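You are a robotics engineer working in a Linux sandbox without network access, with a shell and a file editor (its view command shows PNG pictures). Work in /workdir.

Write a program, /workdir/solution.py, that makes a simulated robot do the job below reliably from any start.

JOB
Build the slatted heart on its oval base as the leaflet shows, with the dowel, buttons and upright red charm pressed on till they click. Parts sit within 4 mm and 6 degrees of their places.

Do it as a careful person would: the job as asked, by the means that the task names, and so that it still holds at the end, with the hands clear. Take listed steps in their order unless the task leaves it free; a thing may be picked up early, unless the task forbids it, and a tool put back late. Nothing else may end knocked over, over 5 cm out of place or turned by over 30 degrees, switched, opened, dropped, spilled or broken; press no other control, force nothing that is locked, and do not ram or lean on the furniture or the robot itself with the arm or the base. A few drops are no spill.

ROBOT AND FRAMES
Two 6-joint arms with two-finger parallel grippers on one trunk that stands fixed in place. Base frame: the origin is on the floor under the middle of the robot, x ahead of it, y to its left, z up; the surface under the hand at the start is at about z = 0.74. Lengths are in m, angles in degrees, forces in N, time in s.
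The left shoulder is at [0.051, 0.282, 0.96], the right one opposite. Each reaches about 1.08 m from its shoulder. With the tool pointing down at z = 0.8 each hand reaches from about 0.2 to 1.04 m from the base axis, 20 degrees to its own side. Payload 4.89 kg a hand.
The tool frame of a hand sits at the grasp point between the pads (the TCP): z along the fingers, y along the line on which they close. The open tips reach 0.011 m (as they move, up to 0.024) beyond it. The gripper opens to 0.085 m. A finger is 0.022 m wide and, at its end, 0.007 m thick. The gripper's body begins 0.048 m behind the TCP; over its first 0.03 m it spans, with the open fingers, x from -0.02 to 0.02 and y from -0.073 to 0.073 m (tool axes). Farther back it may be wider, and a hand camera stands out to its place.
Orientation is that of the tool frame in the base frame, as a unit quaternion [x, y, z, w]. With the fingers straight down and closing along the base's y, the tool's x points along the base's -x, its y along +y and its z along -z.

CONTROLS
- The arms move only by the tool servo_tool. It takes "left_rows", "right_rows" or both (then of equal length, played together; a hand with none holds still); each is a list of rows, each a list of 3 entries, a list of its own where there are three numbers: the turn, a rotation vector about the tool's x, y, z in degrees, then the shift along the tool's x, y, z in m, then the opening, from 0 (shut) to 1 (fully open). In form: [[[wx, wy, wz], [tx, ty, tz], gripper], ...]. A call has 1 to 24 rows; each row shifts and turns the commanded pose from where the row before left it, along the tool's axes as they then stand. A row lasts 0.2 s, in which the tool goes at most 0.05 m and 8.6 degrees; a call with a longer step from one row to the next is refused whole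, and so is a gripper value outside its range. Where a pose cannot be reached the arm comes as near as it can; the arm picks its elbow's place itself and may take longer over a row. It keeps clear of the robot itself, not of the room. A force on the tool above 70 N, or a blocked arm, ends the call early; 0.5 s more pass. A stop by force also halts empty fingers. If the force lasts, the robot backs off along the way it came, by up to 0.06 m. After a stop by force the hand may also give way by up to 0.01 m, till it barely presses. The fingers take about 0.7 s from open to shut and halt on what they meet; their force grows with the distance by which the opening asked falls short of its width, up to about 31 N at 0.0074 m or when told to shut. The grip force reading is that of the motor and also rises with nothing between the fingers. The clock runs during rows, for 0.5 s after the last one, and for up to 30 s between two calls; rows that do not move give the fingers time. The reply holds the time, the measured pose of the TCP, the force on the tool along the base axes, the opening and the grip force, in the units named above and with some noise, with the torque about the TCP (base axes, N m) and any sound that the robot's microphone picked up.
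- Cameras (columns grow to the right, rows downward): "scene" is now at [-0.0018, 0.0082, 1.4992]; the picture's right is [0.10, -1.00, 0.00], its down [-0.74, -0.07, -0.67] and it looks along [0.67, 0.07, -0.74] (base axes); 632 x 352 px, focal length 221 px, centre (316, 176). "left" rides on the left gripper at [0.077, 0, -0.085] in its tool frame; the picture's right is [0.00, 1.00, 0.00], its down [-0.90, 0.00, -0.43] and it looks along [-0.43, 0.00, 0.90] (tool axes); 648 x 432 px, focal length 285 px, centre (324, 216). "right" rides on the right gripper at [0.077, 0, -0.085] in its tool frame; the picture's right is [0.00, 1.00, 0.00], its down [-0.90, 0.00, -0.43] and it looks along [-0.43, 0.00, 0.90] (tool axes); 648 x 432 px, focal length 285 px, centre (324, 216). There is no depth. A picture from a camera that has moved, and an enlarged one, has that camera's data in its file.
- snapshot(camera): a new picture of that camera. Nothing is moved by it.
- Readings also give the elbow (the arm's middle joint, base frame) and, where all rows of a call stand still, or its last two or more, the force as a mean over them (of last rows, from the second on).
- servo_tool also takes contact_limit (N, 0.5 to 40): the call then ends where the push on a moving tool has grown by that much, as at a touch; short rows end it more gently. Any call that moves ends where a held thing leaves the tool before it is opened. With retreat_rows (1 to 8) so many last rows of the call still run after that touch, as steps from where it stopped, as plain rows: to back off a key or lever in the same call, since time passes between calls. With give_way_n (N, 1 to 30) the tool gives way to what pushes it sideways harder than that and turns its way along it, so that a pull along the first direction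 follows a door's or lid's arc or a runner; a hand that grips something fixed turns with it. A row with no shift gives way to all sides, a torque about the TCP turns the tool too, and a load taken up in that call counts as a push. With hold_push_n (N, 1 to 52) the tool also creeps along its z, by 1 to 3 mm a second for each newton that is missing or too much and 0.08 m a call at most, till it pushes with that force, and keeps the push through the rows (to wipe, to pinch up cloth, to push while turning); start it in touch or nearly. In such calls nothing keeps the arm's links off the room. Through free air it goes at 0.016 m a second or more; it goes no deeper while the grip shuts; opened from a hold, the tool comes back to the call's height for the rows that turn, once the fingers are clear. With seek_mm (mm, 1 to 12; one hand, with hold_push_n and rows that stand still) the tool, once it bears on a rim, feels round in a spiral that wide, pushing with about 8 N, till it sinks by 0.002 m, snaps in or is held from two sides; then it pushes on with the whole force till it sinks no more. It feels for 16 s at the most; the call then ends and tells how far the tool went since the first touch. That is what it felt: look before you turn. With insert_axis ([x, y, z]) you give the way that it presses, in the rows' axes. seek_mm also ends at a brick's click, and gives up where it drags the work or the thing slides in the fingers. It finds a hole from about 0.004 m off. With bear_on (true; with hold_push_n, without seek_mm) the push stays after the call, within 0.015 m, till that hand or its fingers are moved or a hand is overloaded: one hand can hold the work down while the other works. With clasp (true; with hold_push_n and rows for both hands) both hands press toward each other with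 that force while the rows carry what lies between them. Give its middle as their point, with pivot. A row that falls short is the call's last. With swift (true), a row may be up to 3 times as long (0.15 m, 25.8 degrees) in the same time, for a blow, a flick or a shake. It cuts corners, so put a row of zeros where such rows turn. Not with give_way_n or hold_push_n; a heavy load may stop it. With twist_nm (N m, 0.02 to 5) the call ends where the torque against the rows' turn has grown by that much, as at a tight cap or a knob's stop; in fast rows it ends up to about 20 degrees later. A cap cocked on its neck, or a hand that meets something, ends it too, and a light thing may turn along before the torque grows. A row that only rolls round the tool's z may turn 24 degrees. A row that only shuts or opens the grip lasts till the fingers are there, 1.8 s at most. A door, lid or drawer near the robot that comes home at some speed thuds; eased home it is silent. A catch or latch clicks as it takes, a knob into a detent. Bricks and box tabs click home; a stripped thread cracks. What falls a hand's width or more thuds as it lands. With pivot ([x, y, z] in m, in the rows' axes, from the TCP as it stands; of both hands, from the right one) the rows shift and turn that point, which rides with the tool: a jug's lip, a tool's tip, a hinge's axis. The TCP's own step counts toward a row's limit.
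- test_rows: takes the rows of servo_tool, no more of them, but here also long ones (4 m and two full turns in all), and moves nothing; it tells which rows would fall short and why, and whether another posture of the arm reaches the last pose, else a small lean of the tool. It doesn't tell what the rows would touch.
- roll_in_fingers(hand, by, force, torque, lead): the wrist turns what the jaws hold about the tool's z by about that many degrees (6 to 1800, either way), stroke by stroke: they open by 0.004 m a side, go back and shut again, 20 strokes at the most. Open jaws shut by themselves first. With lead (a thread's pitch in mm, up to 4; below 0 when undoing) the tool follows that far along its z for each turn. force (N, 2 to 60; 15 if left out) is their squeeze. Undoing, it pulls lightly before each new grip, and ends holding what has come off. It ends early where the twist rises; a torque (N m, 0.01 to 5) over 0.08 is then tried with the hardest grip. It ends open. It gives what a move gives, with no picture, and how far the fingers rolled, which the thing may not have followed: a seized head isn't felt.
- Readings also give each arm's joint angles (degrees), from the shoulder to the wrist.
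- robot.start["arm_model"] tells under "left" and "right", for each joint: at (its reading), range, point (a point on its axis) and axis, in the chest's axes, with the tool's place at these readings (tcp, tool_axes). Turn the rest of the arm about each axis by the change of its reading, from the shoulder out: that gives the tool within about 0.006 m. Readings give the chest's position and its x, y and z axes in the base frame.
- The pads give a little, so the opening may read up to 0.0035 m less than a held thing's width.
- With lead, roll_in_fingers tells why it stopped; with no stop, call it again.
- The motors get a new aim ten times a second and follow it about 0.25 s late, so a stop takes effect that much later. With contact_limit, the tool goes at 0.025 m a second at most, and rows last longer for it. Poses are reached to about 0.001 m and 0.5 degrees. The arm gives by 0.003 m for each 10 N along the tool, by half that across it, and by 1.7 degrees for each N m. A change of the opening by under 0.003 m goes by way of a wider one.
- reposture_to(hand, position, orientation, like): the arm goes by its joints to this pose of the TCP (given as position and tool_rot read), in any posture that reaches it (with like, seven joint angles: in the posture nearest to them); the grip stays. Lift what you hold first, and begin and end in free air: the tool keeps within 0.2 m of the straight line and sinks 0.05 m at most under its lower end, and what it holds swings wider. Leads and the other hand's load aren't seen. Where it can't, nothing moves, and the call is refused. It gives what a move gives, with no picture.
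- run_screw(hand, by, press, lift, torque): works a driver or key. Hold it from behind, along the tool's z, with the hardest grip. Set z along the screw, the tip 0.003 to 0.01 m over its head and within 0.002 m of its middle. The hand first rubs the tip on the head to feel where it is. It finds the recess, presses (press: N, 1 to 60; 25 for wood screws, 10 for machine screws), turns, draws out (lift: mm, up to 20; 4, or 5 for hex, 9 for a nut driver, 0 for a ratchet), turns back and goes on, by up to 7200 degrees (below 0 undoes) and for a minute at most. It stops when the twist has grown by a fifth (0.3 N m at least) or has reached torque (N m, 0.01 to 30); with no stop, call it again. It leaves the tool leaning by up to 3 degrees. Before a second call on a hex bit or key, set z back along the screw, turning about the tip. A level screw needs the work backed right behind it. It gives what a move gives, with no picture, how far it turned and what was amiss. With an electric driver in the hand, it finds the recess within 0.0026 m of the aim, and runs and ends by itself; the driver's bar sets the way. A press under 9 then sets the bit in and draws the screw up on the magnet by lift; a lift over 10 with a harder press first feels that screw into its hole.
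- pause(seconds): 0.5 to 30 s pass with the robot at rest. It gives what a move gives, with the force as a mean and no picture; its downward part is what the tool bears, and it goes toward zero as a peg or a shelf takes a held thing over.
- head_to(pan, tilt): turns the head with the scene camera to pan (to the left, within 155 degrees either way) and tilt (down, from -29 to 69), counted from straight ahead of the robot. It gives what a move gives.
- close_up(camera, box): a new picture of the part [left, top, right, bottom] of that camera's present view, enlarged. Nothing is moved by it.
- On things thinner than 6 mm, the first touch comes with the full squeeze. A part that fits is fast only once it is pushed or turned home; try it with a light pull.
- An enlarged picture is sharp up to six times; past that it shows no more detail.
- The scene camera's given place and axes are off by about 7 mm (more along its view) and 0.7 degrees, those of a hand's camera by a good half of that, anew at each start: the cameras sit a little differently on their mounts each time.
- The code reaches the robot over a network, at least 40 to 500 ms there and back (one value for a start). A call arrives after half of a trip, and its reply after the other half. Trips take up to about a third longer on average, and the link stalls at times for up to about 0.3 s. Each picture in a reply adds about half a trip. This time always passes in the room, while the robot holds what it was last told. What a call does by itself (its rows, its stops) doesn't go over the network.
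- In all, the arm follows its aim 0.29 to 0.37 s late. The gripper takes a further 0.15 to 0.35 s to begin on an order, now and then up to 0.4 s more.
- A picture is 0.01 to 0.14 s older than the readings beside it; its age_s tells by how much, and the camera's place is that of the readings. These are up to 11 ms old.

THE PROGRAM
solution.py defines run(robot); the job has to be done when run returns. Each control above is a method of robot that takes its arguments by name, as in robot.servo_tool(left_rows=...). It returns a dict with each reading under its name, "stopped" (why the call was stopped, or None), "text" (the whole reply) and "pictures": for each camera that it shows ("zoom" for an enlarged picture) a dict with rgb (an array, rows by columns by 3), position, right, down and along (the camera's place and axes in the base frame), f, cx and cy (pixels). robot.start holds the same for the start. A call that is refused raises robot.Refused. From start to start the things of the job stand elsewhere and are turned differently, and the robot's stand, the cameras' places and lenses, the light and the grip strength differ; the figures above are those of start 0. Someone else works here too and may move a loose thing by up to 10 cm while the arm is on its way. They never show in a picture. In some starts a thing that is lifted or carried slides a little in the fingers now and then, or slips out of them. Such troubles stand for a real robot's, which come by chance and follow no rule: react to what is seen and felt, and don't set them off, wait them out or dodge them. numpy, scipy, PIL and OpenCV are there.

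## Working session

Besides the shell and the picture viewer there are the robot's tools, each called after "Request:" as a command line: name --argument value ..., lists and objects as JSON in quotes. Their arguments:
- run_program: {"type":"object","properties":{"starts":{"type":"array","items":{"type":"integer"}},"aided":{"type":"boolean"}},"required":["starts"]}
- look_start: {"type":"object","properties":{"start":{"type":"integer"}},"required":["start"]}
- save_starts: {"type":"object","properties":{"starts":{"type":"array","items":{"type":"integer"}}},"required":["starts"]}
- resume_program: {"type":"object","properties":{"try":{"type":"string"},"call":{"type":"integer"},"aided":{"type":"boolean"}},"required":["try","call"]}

Start 0 reads:
time: 0.0
left_position: [0.5836, 0.2503, 1.0136]
left_tool_rot: [0.0, 1.0, 0.0, 0.0]
left_wrist_force: [-0.3, 0.1, -0.4]
left_moment: [0.03, -0.03, 0.0]
left_finger_gap: 0.0852
left_grip_force: 0.0
left_joint angles: [3.9, 8.4, 0.0, 100.1, 108.6, 90.0, 3.9]
left_elbow: [0.125, 0.4075, 1.3775]
right_position: [0.513, -0.2262, 1.0832]
right_tool_rot: [0.0, 1.0, 0.0, 0.0]
right_wrist_force: [0.4, -0.6, 0.1]
right_moment: [0.02, -0.01, 0.0]
right_finger_gap: 0.0851
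right_grip_force: 0.1
right_joint angles: [7.4, -1.8, 0.0, 100.6, 98.8, 90.0, 7.4]
right_elbow: [0.0459, -0.4158, 1.3882]
chest position: [0.0001, 0.0002, 0.9601]
chest axes: [[1.0, 0.0, 0.0], [0.0, 1.0, 0.0], [0.0, 0.0, 1.0]]
head pan, tilt: [5.6, 47.7]
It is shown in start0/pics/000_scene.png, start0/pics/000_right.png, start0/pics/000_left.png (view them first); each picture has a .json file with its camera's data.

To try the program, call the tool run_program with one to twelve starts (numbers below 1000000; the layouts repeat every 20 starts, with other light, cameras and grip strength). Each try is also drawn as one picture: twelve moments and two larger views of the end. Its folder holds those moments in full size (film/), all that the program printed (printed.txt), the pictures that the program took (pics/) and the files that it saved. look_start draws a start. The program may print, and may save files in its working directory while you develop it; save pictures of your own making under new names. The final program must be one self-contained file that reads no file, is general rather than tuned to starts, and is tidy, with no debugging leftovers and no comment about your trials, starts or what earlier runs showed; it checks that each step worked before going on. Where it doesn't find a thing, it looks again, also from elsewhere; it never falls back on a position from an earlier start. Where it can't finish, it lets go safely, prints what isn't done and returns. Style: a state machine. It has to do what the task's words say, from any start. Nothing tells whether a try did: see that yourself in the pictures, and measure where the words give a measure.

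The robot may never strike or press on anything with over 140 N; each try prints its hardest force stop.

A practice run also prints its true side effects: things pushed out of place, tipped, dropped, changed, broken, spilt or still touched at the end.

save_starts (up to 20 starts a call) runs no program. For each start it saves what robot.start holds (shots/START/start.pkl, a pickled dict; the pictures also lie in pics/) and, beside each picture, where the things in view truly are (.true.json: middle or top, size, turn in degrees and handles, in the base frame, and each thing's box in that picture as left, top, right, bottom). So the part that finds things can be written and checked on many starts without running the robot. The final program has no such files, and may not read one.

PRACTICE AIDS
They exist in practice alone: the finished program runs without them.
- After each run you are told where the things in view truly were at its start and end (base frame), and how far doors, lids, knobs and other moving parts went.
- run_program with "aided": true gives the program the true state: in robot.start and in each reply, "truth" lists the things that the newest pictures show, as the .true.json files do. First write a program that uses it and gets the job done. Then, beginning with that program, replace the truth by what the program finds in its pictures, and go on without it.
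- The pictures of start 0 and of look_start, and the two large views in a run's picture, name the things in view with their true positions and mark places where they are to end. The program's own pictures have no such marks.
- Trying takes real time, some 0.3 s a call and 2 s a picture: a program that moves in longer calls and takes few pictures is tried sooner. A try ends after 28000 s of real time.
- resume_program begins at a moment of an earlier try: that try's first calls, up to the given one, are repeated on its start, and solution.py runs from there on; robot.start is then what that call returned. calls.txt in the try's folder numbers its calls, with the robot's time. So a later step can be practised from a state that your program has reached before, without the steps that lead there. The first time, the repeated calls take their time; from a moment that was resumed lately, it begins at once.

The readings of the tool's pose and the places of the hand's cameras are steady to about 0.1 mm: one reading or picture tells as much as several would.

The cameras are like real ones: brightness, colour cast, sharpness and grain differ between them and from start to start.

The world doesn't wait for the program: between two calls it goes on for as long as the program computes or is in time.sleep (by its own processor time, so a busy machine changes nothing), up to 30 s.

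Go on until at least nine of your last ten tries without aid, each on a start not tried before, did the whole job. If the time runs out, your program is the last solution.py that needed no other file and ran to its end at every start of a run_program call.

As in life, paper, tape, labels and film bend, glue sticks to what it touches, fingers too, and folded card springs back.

```bash
cd /workdir; ls -laR . | head -50; cat start0/pics/*.json; nproc; free -g; python3 -V
```

```text
.:
total 16
drwxr-xr-x  4 agent agent 4096 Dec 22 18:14 .
drwxr-xr-x 22 root  root  4096 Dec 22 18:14 ..
drwxr-xr-x  2 agent agent 4096 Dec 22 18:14 pics
drwxr-xr-x  3 agent agent 4096 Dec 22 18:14 start0

./pics:
total 8
drwxr-xr-x 2 agent agent 4096 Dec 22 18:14 .
drwxr-xr-x 4 agent agent 4096 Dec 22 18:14 ..

./start0:
total 12
drwxr-xr-x 3 agent agent 4096 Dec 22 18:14 .
drwxr-xr-x 4 agent agent 4096 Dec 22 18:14 ..
drwxr-xr-x 2 agent agent 4096 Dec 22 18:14 pics

./start0/pics:
total 976
drwxr-xr-x 2 agent agent   4096 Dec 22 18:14 .
drwxr-xr-x 3 agent agent   4096 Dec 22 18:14 ..
-rw-r--r-- 1 agent agent    191 Jan  1  1970 000_left.json
-rw-r--r-- 1 agent agent 341642 Jan  1  1970 000_left.png
-rw-r--r-- 1 agent agent    194 Jan  1  1970 000_right.json
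-rw-r--r-- 1 agent agent 334438 Jan  1  1970 000_right.png
-rw-r--r-- 1 agent agent    198 Jan  1  1970 000_scene.json
-rw-r--r-- 1 agent agent 298941 Jan  1  1970 000_scene.png
{"position": [0.5056, 0.25, 1.0974], "right": [-0.0007, 1.0, 0.0007], "down": [0.9033, 0.0004, 0.429], "along": [0.429, 0.0009, -0.9033], "f": 284.6, "cx": 324.0, "cy": 216.0, "age_s": 0.025}{"position": [0.4359, -0.2262, 1.168], "right": [-0.0005, 1.0, 0.0012], "down": [0.9033, -0.0001, 0.429], "along": [0.429, 0.0013, -0.9033], "f": 284.6, "cx": 324.0, "cy": 216.0, "age_s": 0.037}{"position": [-0.0018, 0.0082, 1.4992], "right": [0.0967, -0.9953, 0.0], "down": [-0.7362, -0.0715, -0.673], "along": [0.6698, 0.0651, -0.7396], "f": 220.7, "cx": 316.0, "cy": 176.0, "age_s": 0.037}2
               total        used        free      shared  buff/cache   available
Mem:               3           0           3           0           0           3
Swap:              0           0           0
Python 3.13.15
```

View /workdir/start0/pics/000_scene.png

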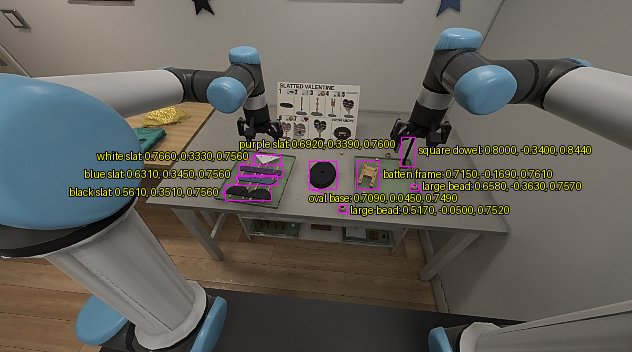

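View /workdir/start0/pics/000_left.png

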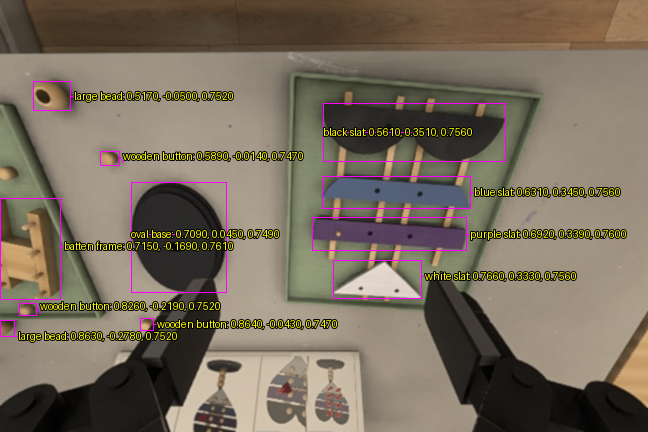

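View /workdir/start0/pics/000_right.png

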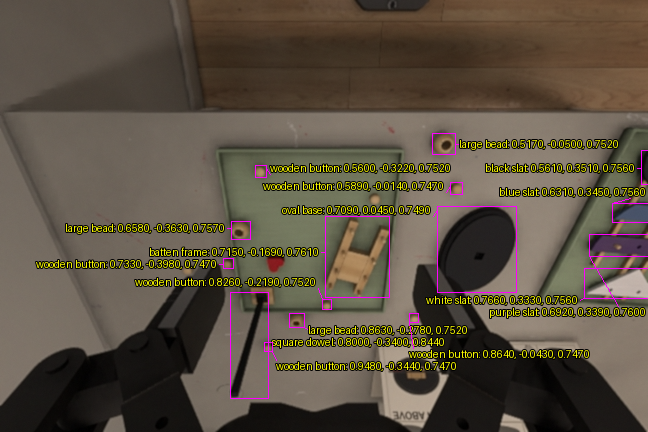

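Request:
save_starts --starts '[0,1,2,3,4,5,6,7,8,9,10,11,12,13,14,15,16,17,18,19]'

```text
shots/0: start.pkl, pics/000_scene.true.json, pics/000_right.true.json, pics/000_left.true.json
shots/1: start.pkl, pics/000_scene.true.json, pics/000_right.true.json, pics/000_left.true.json
shots/2: start.pkl, pics/000_scene.true.json, pics/000_right.true.json, pics/000_left.true.json
shots/3: start.pkl, pics/000_scene.true.json, pics/000_right.true.json, pics/000_left.true.json
shots/4: start.pkl, pics/000_scene.true.json, pics/000_right.true.json, pics/000_left.true.json
shots/5: start.pkl, pics/000_scene.true.json, pics/000_right.true.json, pics/000_left.true.json
shots/6: start.pkl, pics/000_scene.true.json, pics/000_right.true.json, pics/000_left.true.json
shots/7: start.pkl, pics/000_scene.true.json, pics/000_right.true.json, pics/000_left.true.json
shots/8: start.pkl, pics/000_scene.true.json, pics/000_right.true.json, pics/000_left.true.json
shots/9: start.pkl, pics/000_scene.true.json, pics/000_right.true.json, pics/000_left.true.json
shots/10: start.pkl, pics/000_scene.true.json, pics/000_right.true.json, pics/000_left.true.json
shots/11: start.pkl, pics/000_scene.true.json, pics/000_right.true.json, pics/000_left.true.json
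shots/12: start.pkl, pics/000_scene.true.json, pics/000_right.true.json, pics/000_left.true.json
shots/13: start.pkl, pics/000_scene.true.json, pics/000_right.true.json, pics/000_left.true.json
shots/14: start.pkl, pics/000_scene.true.json, pics/000_right.true.json, pics/000_left.true.json
shots/15: start.pkl, pics/000_scene.true.json, pics/000_right.true.json, pics/000_left.true.json
shots/16: start.pkl, pics/000_scene.true.json, pics/000_right.true.json, pics/000_left.true.json
shots/17: start.pkl, pics/000_scene.true.json, pics/000_right.true.json, pics/000_left.true.json
shots/18: start.pkl, pics/000_scene.true.json, pics/000_right.true.json, pics/000_left.true.json
shots/19: start.pkl, pics/000_scene.true.json, pics/000_right.true.json, pics/000_left.true.json
```

```bash
cd /workdir; ls -R shots | head -30; cat shots/0/pics/*.true.json; python3 -c "
import pickle
s=pickle.load(open('shots/0/start.pkl','rb'))
for k,v in s.items():
    if k!='pictures': print(k,v)
"
```

```text
shots:
0
1
10
11
12
13
14
15
16
17
18
19
2
3
4
5
6
7
8
9

shots/0:
pics
start.pkl

shots/0/pics:
000_left.json
000_left.png
000_left.true.json
{"time_s": 0.0, "things": [{"name": "oval base", "centre": [0.709, 0.045, 0.749], "size": [0.176, 0.128, 0.019], "yaw": 173.0, "tilt": 0, "foot_top_z": [0.74, 0.759], "box": [131, 182, 226, 292]}, {"name": "large bead", "centre": [0.658, -0.363, 0.757], "size": [0.03, 0.028, 0.023], "yaw": -70.0, "tilt": 0, "foot_top_z": [0.745, 0.768]}, {"name": "large bead", "centre": [0.863, -0.278, 0.752], "size": [0.03, 0.028, 0.023], "yaw": 15.0, "tilt": 0, "foot_top_z": [0.74, 0.763], "box": [0, 320, 14, 336]}, {"name": "large bead", "centre": [0.517, -0.05, 0.752], "size": [0.03, 0.028, 0.023], "yaw": 122.0, "tilt": 0, "foot_top_z": [0.74, 0.763], "box": [33,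 81, 70, 110]}, {"name": "batten frame", "centre": [0.715, -0.169, 0.761], "size": [0.068, 0.141, 0.032], "yaw": 73.0, "tilt": 0, "foot_top_z": [0.745, 0.777], "box": [0, 198, 60, 299]}, {"name": "white slat", "centre": [0.766, 0.333, 0.756], "size": [0.135, 0.061, 0.006], "yaw": -95.0, "tilt": 0, "foot_top_z": [0.753, 0.759], "box": [333, 260, 421, 298]}, {"name": "blue slat", "centre": [0.631, 0.345, 0.756], "size": [0.193, 0.028, 0.006], "yaw": -95.0, "tilt": 0, "foot_top_z": [0.753, 0.759], "box": [322, 176, 470, 208]}, {"name": "purple slat", "centre": [0.692, 0.339, 0.76], "size": [0.209, 0.031, 0.014], "yaw": -95.0, "tilt": 0, "foot_top_z": [0.753, 0.767], "box": [312, 217, 466, 250]}, {"name": "black slat", "centre": [0.561, 0.351, 0.756], "size": [0.206, 0.053, 0.006], "yaw": -95.0, "tilt": 0, "foot_top_z": [0.753, 0.759], "box": [323, 103, 505, 161]}, {"name": "square dowel", "centre": [0.8, -0.34, 0.844], "size": [0.022, 0.022, 0.199], "yaw": -90.0, "tilt": 0, "foot_top_z": [0.745, 0.944]}, {"name": "wooden button", "centre": [0.864, -0.043, 0.747], "size": [0.016, 0.015, 0.013], "yaw": 93.0, "tilt": 0, "foot_top_z": [0.74, 0.753], "box": [140, 318, 153, 330]}, {"name": "wooden button", "centre": [0.56, -0.322, 0.752], "size": [0.016, 0.015, 0.013], "yaw": -54.0, "tilt": 0, "foot_top_z": [0.745, 0.758]}, {"name": "wooden button", "centre": [0.733, -0.398, 0.747], "size": [0.016, 0.015, 0.013], "yaw": -170.0, "tilt": 0, "foot_top_z": [0.74, 0.753]}, {"name": "wooden button", "centre": [0.948, -0.344, 0.747], "size": [0.016, 0.015, 0.013], "yaw": -29.0, "tilt": 0, "foot_top_z": [0.74, 0.753]}, {"name": "wooden button", "centre": [0.826, -0.219, 0.752], "size": [0.016, 0.015, 0.013], "yaw": -159.0, "tilt": 0, "foot_top_z": [0.745, 0.758], "box": [19, 303, 36, 315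]}, {"name": "wooden button", "centre": [0.589, -0.014, 0.747], "size": [0.016, 0.015, 0.013], "yaw": -173.0, "tilt": 0, "foot_top_z": [0.74, 0.753], "box": [100, 151, 119, 165]}]}{"time_s": 0.0, "things": [{"name": "oval base", "centre": [0.709, 0.045, 0.749], "size": [0.176, 0.128, 0.019], "yaw": 173.0, "tilt": 0, "foot_top_z": [0.74, 0.759], "box": [437, 206, 516, 292]}, {"name": "large bead", "centre": [0.658, -0.363, 0.757], "size": [0.03, 0.028, 0.023], "yaw": -70.0, "tilt": 0, "foot_top_z": [0.745, 0.768], "box": [231, 221, 250, 239]}, {"name": "large bead", "centre": [0.863, -0.278, 0.752], "size": [0.03, 0.028, 0.023], "yaw": 15.0, "tilt": 0, "foot_top_z": [0.74, 0.763], "box": [289, 313, 304, 327]}, {"name": "large bead", "centre": [0.517, -0.05, 0.752], "size": [0.03, 0.028, 0.023], "yaw": 122.0, "tilt": 0, "foot_top_z": [0.74, 0.763], "box": [432, 133, 455, 154]}, {"name": "batten frame", "centre": [0.715, -0.169, 0.761], "size": [0.068, 0.141, 0.032], "yaw": 73.0, "tilt": 0, "foot_top_z": [0.745, 0.777], "box": [325, 216, 389, 297]}, {"name": "white slat", "centre": [0.766, 0.333, 0.756], "size": [0.135, 0.061, 0.006], "yaw": -95.0, "tilt": 0, "foot_top_z": [0.753, 0.759], "box": [584, 268, 648, 298]}, {"name": "blue slat", "centre": [0.631, 0.345, 0.756], "size": [0.193, 0.028, 0.006], "yaw": -95.0, "tilt": 0, "foot_top_z": [0.753, 0.759], "box": [612, 203, 648, 222]}, {"name": "purple slat", "centre": [0.692, 0.339, 0.76], "size": [0.209, 0.031, 0.014], "yaw": -95.0, "tilt": 0, "foot_top_z": [0.753, 0.767], "box": [589, 234, 648, 256]}, {"name": "black slat", "centre": [0.561, 0.351, 0.756], "size": [0.206, 0.053, 0.006], "yaw": -95.0, "tilt": 0, "foot_top_z": [0.753, 0.759], "box": [641, 150, 648, 184]}, {"name": "square dowel", "centre": [0.8, -0.34, 0.844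], "size": [0.022, 0.022, 0.199], "yaw": -90.0, "tilt": 0, "foot_top_z": [0.745, 0.944], "box": [230, 292, 268, 398]}, {"name": "wooden button", "centre": [0.864, -0.043, 0.747], "size": [0.016, 0.015, 0.013], "yaw": 93.0, "tilt": 0, "foot_top_z": [0.74, 0.753], "box": [409, 313, 418, 322]}, {"name": "wooden button", "centre": [0.56, -0.322, 0.752], "size": [0.016, 0.015, 0.013], "yaw": -54.0, "tilt": 0, "foot_top_z": [0.745, 0.758], "box": [255, 165, 266, 177]}, {"name": "wooden button", "centre": [0.733, -0.398, 0.747], "size": [0.016, 0.015, 0.013], "yaw": -170.0, "tilt": 0, "foot_top_z": [0.74, 0.753], "box": [223, 258, 233, 268]}, {"name": "wooden button", "centre": [0.948, -0.344, 0.747], "size": [0.016, 0.015, 0.013], "yaw": -29.0, "tilt": 0, "foot_top_z": [0.74, 0.753], "box": [264, 342, 272, 351]}, {"name": "wooden button", "centre": [0.826, -0.219, 0.752], "size": [0.016, 0.015, 0.013], "yaw": -159.0, "tilt": 0, "foot_top_z": [0.745, 0.758], "box": [322, 299, 331, 309]}, {"name": "wooden button", "centre": [0.589, -0.014, 0.747], "size": [0.016, 0.015, 0.013], "yaw": -173.0, "tilt": 0, "foot_top_z": [0.74, 0.753], "box": [450, 182, 462, 194]}]}{"time_s": 0.0, "things": [{"name": "oval base", "centre": [0.709, 0.045, 0.749], "size": [0.176, 0.128, 0.019], "yaw": 173.0, "tilt": 0, "foot_top_z": [0.74, 0.759], "box": [309, 161, 336, 189]}, {"name": "large bead", "centre": [0.658, -0.363, 0.757], "size": [0.03, 0.028, 0.023], "yaw": -70.0, "tilt": 0, "foot_top_z": [0.745, 0.768], "box": [410, 184, 418, 190]}, {"name": "large bead", "centre": [0.863, -0.278, 0.752], "size": [0.03, 0.028, 0.023], "yaw": 15.0, "tilt": 0, "foot_top_z": [0.74, 0.763]}, {"name": "large bead", "centre": [0.517, -0.05, 0.752], "size": [0.03, 0.028, 0.023], "yaw": 122.0, "tilt": 0, "foot_top_z":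 [0.74, 0.763], "box": [338, 205, 346, 212]}, {"name": "batten frame", "centre": [0.715, -0.169, 0.761], "size": [0.068, 0.141, 0.032], "yaw": 73.0, "tilt": 0, "foot_top_z": [0.745, 0.777], "box": [357, 161, 379, 189]}, {"name": "white slat", "centre": [0.766, 0.333, 0.756], "size": [0.135, 0.061, 0.006], "yaw": -95.0, "tilt": 0, "foot_top_z": [0.753, 0.759], "box": [255, 154, 280, 165]}, {"name": "blue slat", "centre": [0.631, 0.345, 0.756], "size": [0.193, 0.028, 0.006], "yaw": -95.0, "tilt": 0, "foot_top_z": [0.753, 0.759], "box": [237, 175, 277, 185]}, {"name": "purple slat", "centre": [0.692, 0.339, 0.76], "size": [0.209, 0.031, 0.014], "yaw": -95.0, "tilt": 0, "foot_top_z": [0.753, 0.767], "box": [239, 165, 282, 176]}, {"name": "black slat", "centre": [0.561, 0.351, 0.756], "size": [0.206, 0.053, 0.006], "yaw": -95.0, "tilt": 0, "foot_top_z": [0.753, 0.759], "box": [225, 185, 271, 200]}, {"name": "square dowel", "centre": [0.8, -0.34, 0.844], "size": [0.022, 0.022, 0.199], "yaw": -90.0, "tilt": 0, "foot_top_z": [0.745, 0.944], "box": [401, 137, 415, 166]}, {"name": "wooden button", "centre": [0.864, -0.043, 0.747], "size": [0.016, 0.015, 0.013], "yaw": 93.0, "tilt": 0, "foot_top_z": [0.74, 0.753]}, {"name": "wooden button", "centre": [0.56, -0.322, 0.752], "size": [0.016, 0.015, 0.013], "yaw": -54.0, "tilt": 0, "foot_top_z": [0.745, 0.758]}, {"name": "wooden button", "centre": [0.733, -0.398, 0.747], "size": [0.016, 0.015, 0.013], "yaw": -170.0, "tilt": 0, "foot_top_z": [0.74, 0.753]}, {"name": "wooden button", "centre": [0.948, -0.344, 0.747], "size": [0.016, 0.015, 0.013], "yaw": -29.0, "tilt": 0, "foot_top_z": [0.74, 0.753]}, {"name": "wooden button", "centre": [0.826, -0.219, 0.752], "size": [0.016, 0.015, 0.013], "yaw": -159.0, "tilt": 0, "foot_top_z": [0.745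, 0.758]}, {"name": "wooden button", "centre": [0.589, -0.014, 0.747], "size": [0.016, 0.015, 0.013], "yaw": -173.0, "tilt": 0, "foot_top_z": [0.74, 0.753]}]}stopped None
text time: 0.0
left_position: [0.5836, 0.2503, 1.0136]
left_tool_rot: [0.0, 1.0, 0.0, 0.0]
left_wrist_force: [-0.3, 0.1, -0.4]
left_moment: [0.03, -0.03, 0.0]
left_finger_gap: 0.0852
left_grip_force: 0.0
left_joint angles: [3.9, 8.4, 0.0, 100.1, 108.6, 90.0, 3.9]
left_elbow: [0.125, 0.4075, 1.3775]
right_position: [0.513, -0.2262, 1.0832]
right_tool_rot: [0.0, 1.0, 0.0, 0.0]
right_wrist_force: [0.4, -0.6, 0.1]
right_moment: [0.02, -0.01, 0.0]
right_finger_gap: 0.0851
right_grip_force: 0.1
right_joint angles: [7.4, -1.8, 0.0, 100.6, 98.8, 90.0, 7.4]
right_elbow: [0.0459, -0.4158, 1.3882]
chest position: [0.0001, 0.0002, 0.9601]
chest axes: [[1.0, 0.0, 0.0], [0.0, 1.0, 0.0], [0.0, 0.0, 1.0]]
head pan, tilt: [5.6, 47.7]
time 0.0
left_position [0.5836, 0.2503, 1.0136]
left_tool_rot [0.0, 1.0, 0.0, 0.0]
left_wrist_force [-0.3, 0.1, -0.4]
left_moment [0.03, -0.03, 0.0]
left_finger_gap 0.0852
left_grip_force 0.0
left_joint angles [3.9, 8.4, 0.0, 100.1, 108.6, 90.0, 3.9]
left_elbow [0.125, 0.4075, 1.3775]
right_position [0.513, -0.2262, 1.0832]
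right_tool_rot [0.0, 1.0, 0.0, 0.0]
right_wrist_force [0.4, -0.6, 0.1]
right_moment [0.02, -0.01, 0.0]
right_finger_gap 0.0851
right_grip_force 0.1
right_joint angles [7.4, -1.8, 0.0, 100.6, 98.8, 90.0, 7.4]
right_elbow [0.0459, -0.4158, 1.3882]
chest position [0.0001, 0.0002, 0.9601]
chest axes [[1.0, 0.0, 0.0], [0.0, 1.0, 0.0], [0.0, 0.0, 1.0]]
head pan, tilt [5.6, 47.7]
arm_model {'left': {'at': [3.86, 8.43, 0.0, 100.15, 108.6, 89.98, 3.87], 'range': [[-170.0, 170.0], [-95.0, 112.0], [0.0, 0.0], [2.0, 164.0], [-66.0, 273.0], [-170.0, 170.0], [-175.0, 175.0]], 'point': [[0.06, 0.42, 0.0], [0.0507, 0.2823, 0.0], [0.0507, 0.2823, 0.0], [0.1217, 0.4088, 0.4204], [0.4924, 0.3838, 0.2955], [0.4839, 0.2571, 0.2955], [0.5837, 0.2503, 0.1955]], 'axis': [[0.0, 0.0, -1.0], [0.0673, 0.9977, 0.0], [0.0, 0.0, 0.0], [0.0673, 0.9977, 0.0], [-0.0673, -0.9977, 0.0], [0.9977, -0.0673, 0.0003], [-0.0003, 0.0003, 1.0]], 'slides': [False, False, False, False, False, False, False], 'tcp': [0.5837, 0.2503, 0.0535], 'tool_axes': [[-1.0, -0.0002, -0.0003], [-0.0002, 1.0, -0.0003], [0.0003, -0.0003, -1.0]]}, 'right': {'at': [7.39, -1.79, 0.0, 100.58, 98.78, 90.0, 7.39], 'range': [[-170.0, 170.0], [-95.0, 112.0], [0.0, 0.0], [2.0, 164.0], [-66.0, 273.0], [-170.0, 170.0], [-175.0, 175.0]], 'point': [[0.06, -0.42, 0.0], [0.0422, -0.2831, 0.0], [0.0422, -0.2831, 0.0], [0.0459, -0.4148, 0.4248], [0.4301, -0.3649, 0.3649], [0.4137, -0.239, 0.3649], [0.5129, -0.2261, 0.2649]], 'axis': [[0.0, 0.0, 1.0], [-0.1287, 0.9917, 0.0], [0.0, 0.0, 0.0], [-0.1287, 0.9917, 0.0], [0.1287, -0.9917, 0.0], [-0.9917, -0.1287, 0.0001], [-0.0001, 0.0, -1.0]], 'slides': [False, False, False, False, False, False, False], 'tcp': [0.5129, -0.2261, 0.1229], 'tool_axes': [[-1.0, 0.0, 0.0001], [0.0, 1.0, 0.0], [-0.0001, 0.0, -1.0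]]}}
```

```bash
cd /workdir; cat > tmp_sheet.py <<'E'
from PIL import Image
import sys
for part in range(2):
    W=Image.new('RGB',(3*640,4*400))
    for i in range(10):
        im=Image.open(f'shots/{part*10+i}/pics/000_scene.png').crop((190,60,450,230)).resize((640,400),Image.LANCZOS)
        W.paste(im,((i%3)*640,(i//3)*400))
    W.save(f'pics/sheet{part}.png')
E
python3 tmp_sheet.py
cat > solution.py <<'E'
import numpy as np
def run(robot):
    r=robot.close_up(camera='scene',box=[270,75,370,145])
    print(r['text'])
    print({k:(v if k!='rgb' else v.shape) for k,v in r['pictures']['zoom'].items()})
    r=robot.close_up(camera='scene',box=[210,130,320,215])
    r=robot.close_up(camera='scene',box=[320,130,430,215])
    r=robot.close_up(camera='left',box=[280,60,560,320])
    r=robot.close_up(camera='right',box=[210,140,410,320])
    print(dir(robot))
E
```

```text
(no output)
```

Request:
run_program --starts '[0]'

```text
start 0: the program ran to its end; ended at 2 s after 5 calls; force stops 0; side effects: none; picture: runs/002_start0/film.png
truly, at the start (base frame, m): oval base middle [0.709, 0.045, 0.749], turned 173.0 degrees; large bead middle [0.658, -0.363, 0.757], turned -70.0 degrees; large bead middle [0.863, -0.278, 0.752], turned 15.0 degrees; large bead middle [0.517, -0.05, 0.752], turned 122.0 degrees; batten frame middle [0.715, -0.169, 0.761], turned 73.0 degrees; white slat middle [0.766, 0.333, 0.756], turned -95.0 degrees; blue slat middle [0.631, 0.345, 0.756], turned -95.0 degrees; purple slat middle [0.692, 0.339, 0.76], turned -95.0 degrees; black slat middle [0.561, 0.351, 0.756], turned -95.0 degrees; square dowel middle [0.8, -0.34, 0.844], turned -90.0 degrees; wooden button middle [0.864, -0.043, 0.747], turned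 93.0 degrees; wooden button middle [0.56, -0.322, 0.752], turned -54.0 degrees; wooden button middle [0.733, -0.398, 0.747], turned -170.0 degrees; wooden button middle [0.948, -0.344, 0.747], turned -29.0 degrees; wooden button middle [0.826, -0.219, 0.752], turned -159.0 degrees; wooden button middle [0.589, -0.014, 0.747], turned -173.0 degrees
truly, at the end (base frame, m): oval base middle [0.709, 0.045, 0.749], turned 173.0 degrees; large bead middle [0.658, -0.363, 0.757], turned -70.0 degrees; large bead middle [0.863, -0.278, 0.752], turned 15.0 degrees; large bead middle [0.517, -0.05, 0.752], turned 122.0 degrees; batten frame middle [0.715, -0.169, 0.761], turned 73.0 degrees; white slat middle [0.766, 0.333, 0.756], turned -95.0 degrees; blue slat middle [0.631, 0.345, 0.756], turned -95.0 degrees; purple slat middle [0.692, 0.339, 0.76], turned -95.0 degrees; black slat middle [0.561, 0.351, 0.756], turned -95.0 degrees; square dowel middle [0.8, -0.34, 0.844], turned -90.0 degrees; wooden button middle [0.864, -0.043, 0.747], turned 93.0 degrees; wooden button middle [0.56, -0.322, 0.752], turned -54.0 degrees; wooden button middle [0.733, -0.398, 0.747], turned -170.0 degrees; wooden button middle [0.948, -0.344, 0.747], turned -29.0 degrees; wooden button middle [0.826, -0.219, 0.752], turned -159.0 degrees; wooden button middle [0.589, -0.014, 0.747], turned -173.0 degrees
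5.03 times; it has an f, cx and cy of its own
{'position': array([-0.0018,  0.0082,  1.4992]), 'right': array([ 0.0967, -0.9953,  0.    ]), 'down': array([-0.7362, -0.0715, -0.673 ]), 'along': array([ 0.6698,  0.0651, -0.7396]), 'f': 1110.1, 'cx': 295.9, 'cy': 507.9, 'age_s': 0.031, 'rgb': (352, 632, 3)}
['Refused', '__class__', '__delattr__', '__dict__', '__dir__', '__doc__', '__eq__', '__firstlineno__', '__format__', '__ge__', '__getattr__', '__getattribute__', '__getstate__', '__gt__', '__hash__', '__init__', '__init_subclass__', '__le__', '__lt__', '__module__', '__ne__', '__new__', '__reduce__', '__reduce_ex__', '__repr__', '__setattr__', '__sizeof__', '__static_attributes__', '__str__', '__subclasshook__', '__weakref__', '_answer', '_n', 'start']
```

```bash
cd /workdir; ls -R runs/002_start0; cat runs/002_start0/calls.txt
```

```text
runs/002_start0:
calls.txt
film
film.png
pics
printed.txt
solution.py

runs/002_start0/film:
00_0s.png
01_0s.png
02_0s.png
03_0s.png
04_0s.png
05_0s.png
06_2s.png
07_2s.png
08_2s.png
09_2s.png
10_2s.png
11_2s.png

runs/002_start0/pics:
000_left.json
000_left.png
000_right.json
000_right.png
000_scene.json
000_scene.png
001_zoom.json
001_zoom.png
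002_zoom.json
002_zoom.png
003_zoom.json
003_zoom.png
004_zoom.json
004_zoom.png
005_zoom.json
005_zoom.png
1 0.2 s close_up
2 0.5 s close_up
3 0.9 s close_up
4 1.2 s close_up
5 1.6 s close_up
```

View /workdir/runs/002_start0/film.png

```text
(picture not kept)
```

View /workdir/pics/sheet0.png

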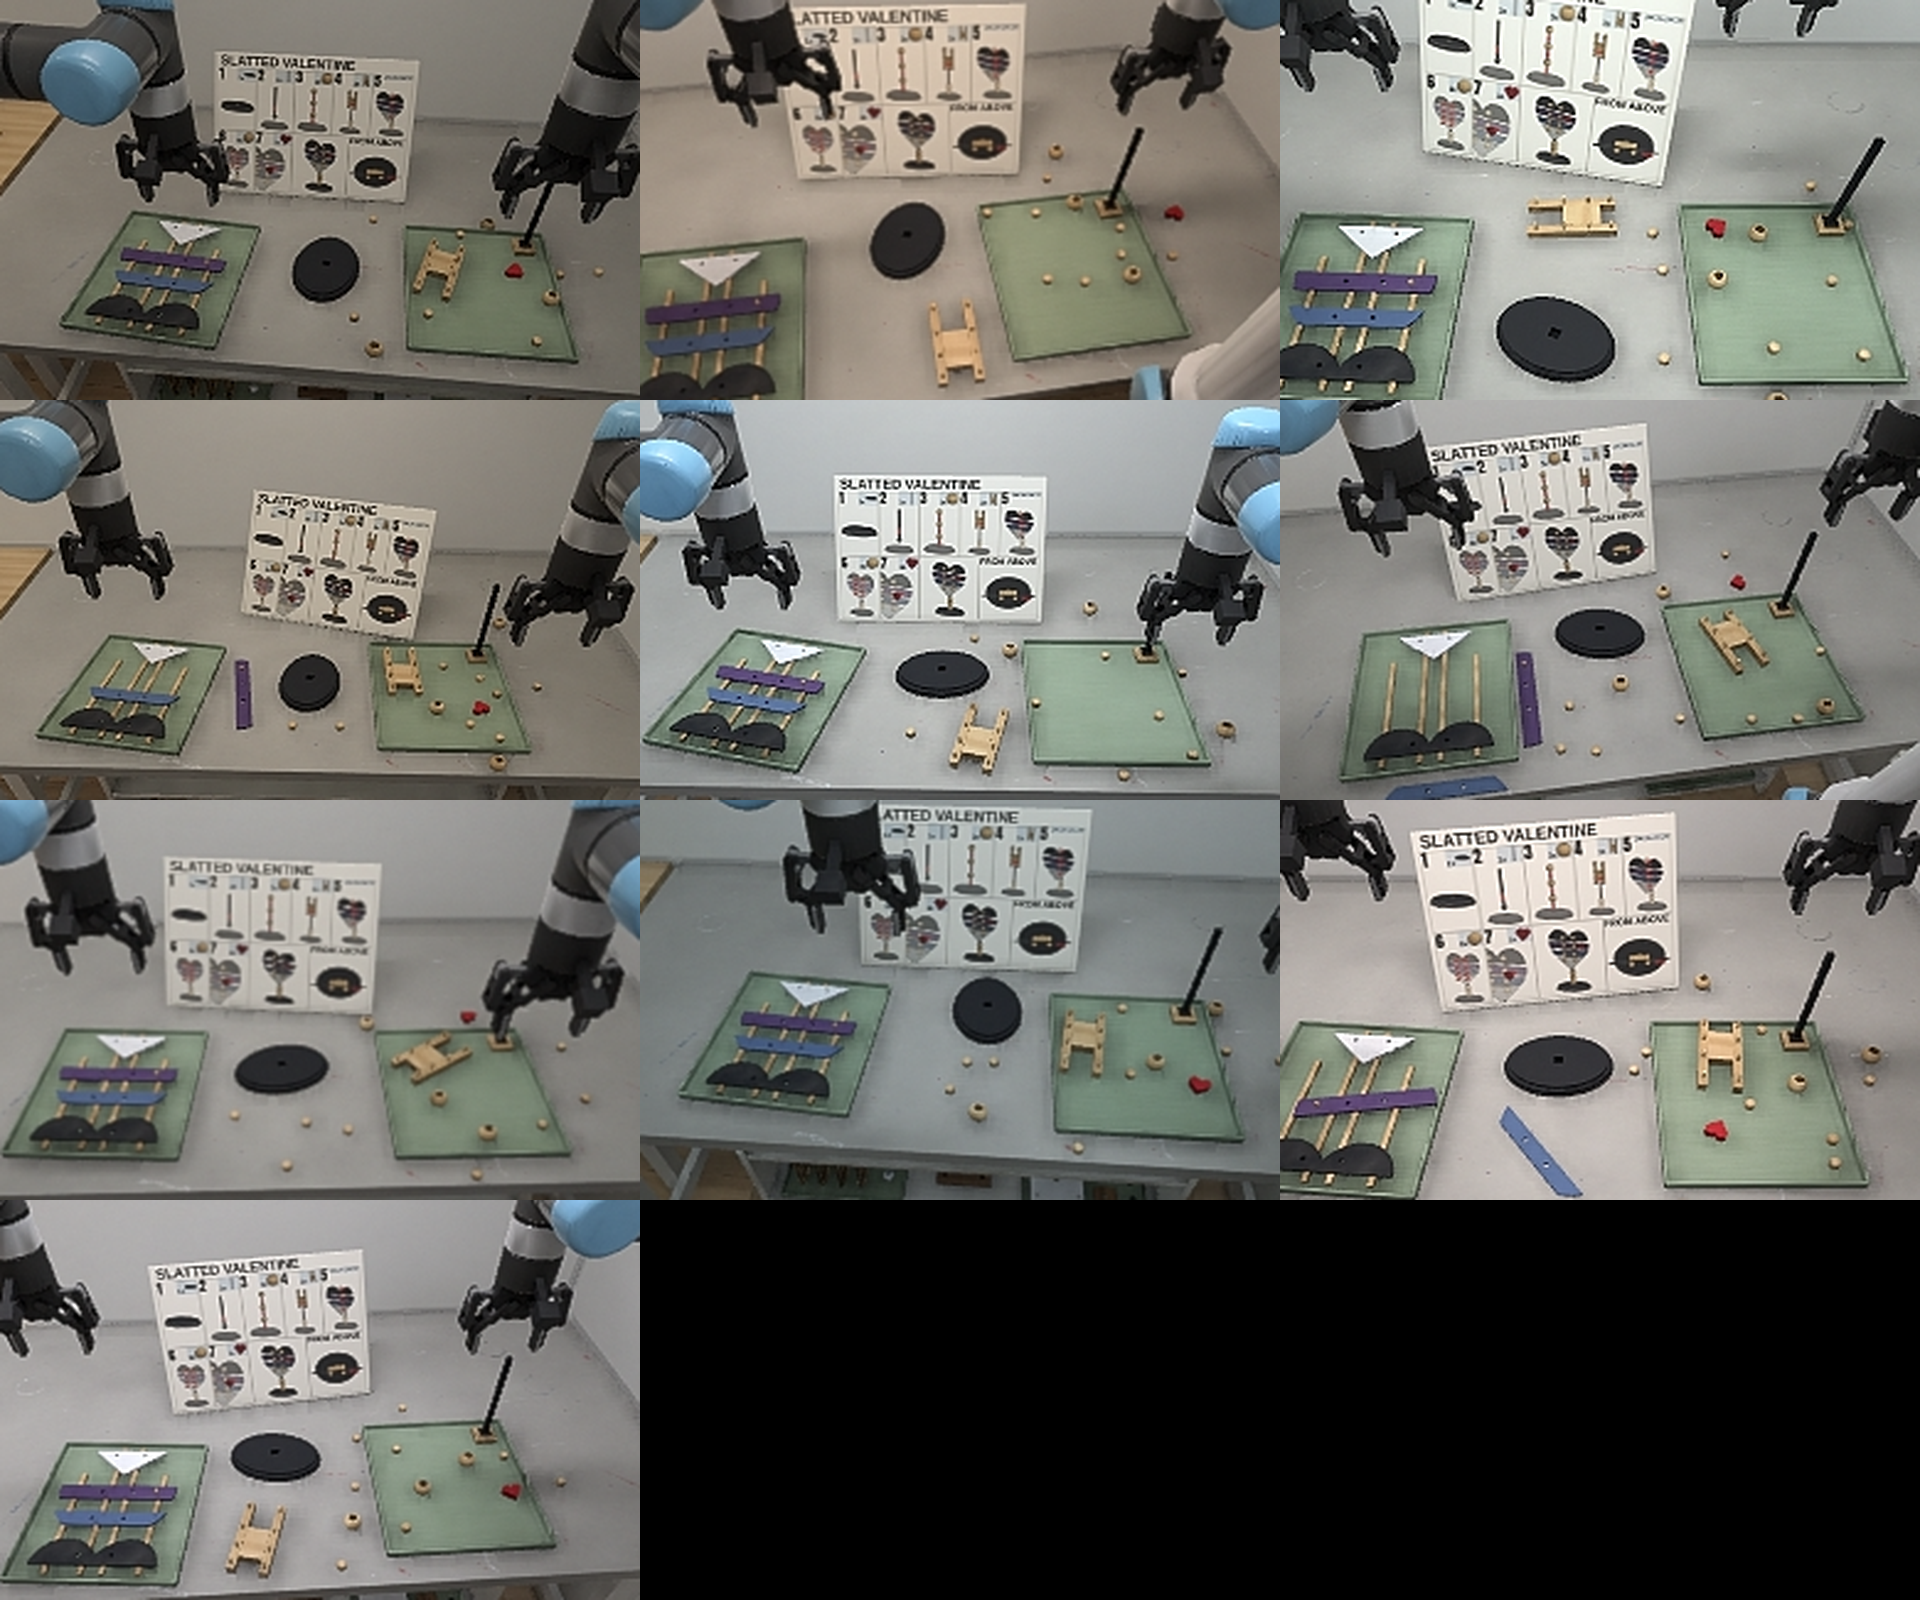

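View /workdir/runs/002_start0/pics/001_zoom.png

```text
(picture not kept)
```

View /workdir/runs/002_start0/pics/004_zoom.png

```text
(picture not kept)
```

View /workdir/runs/002_start0/pics/005_zoom.png

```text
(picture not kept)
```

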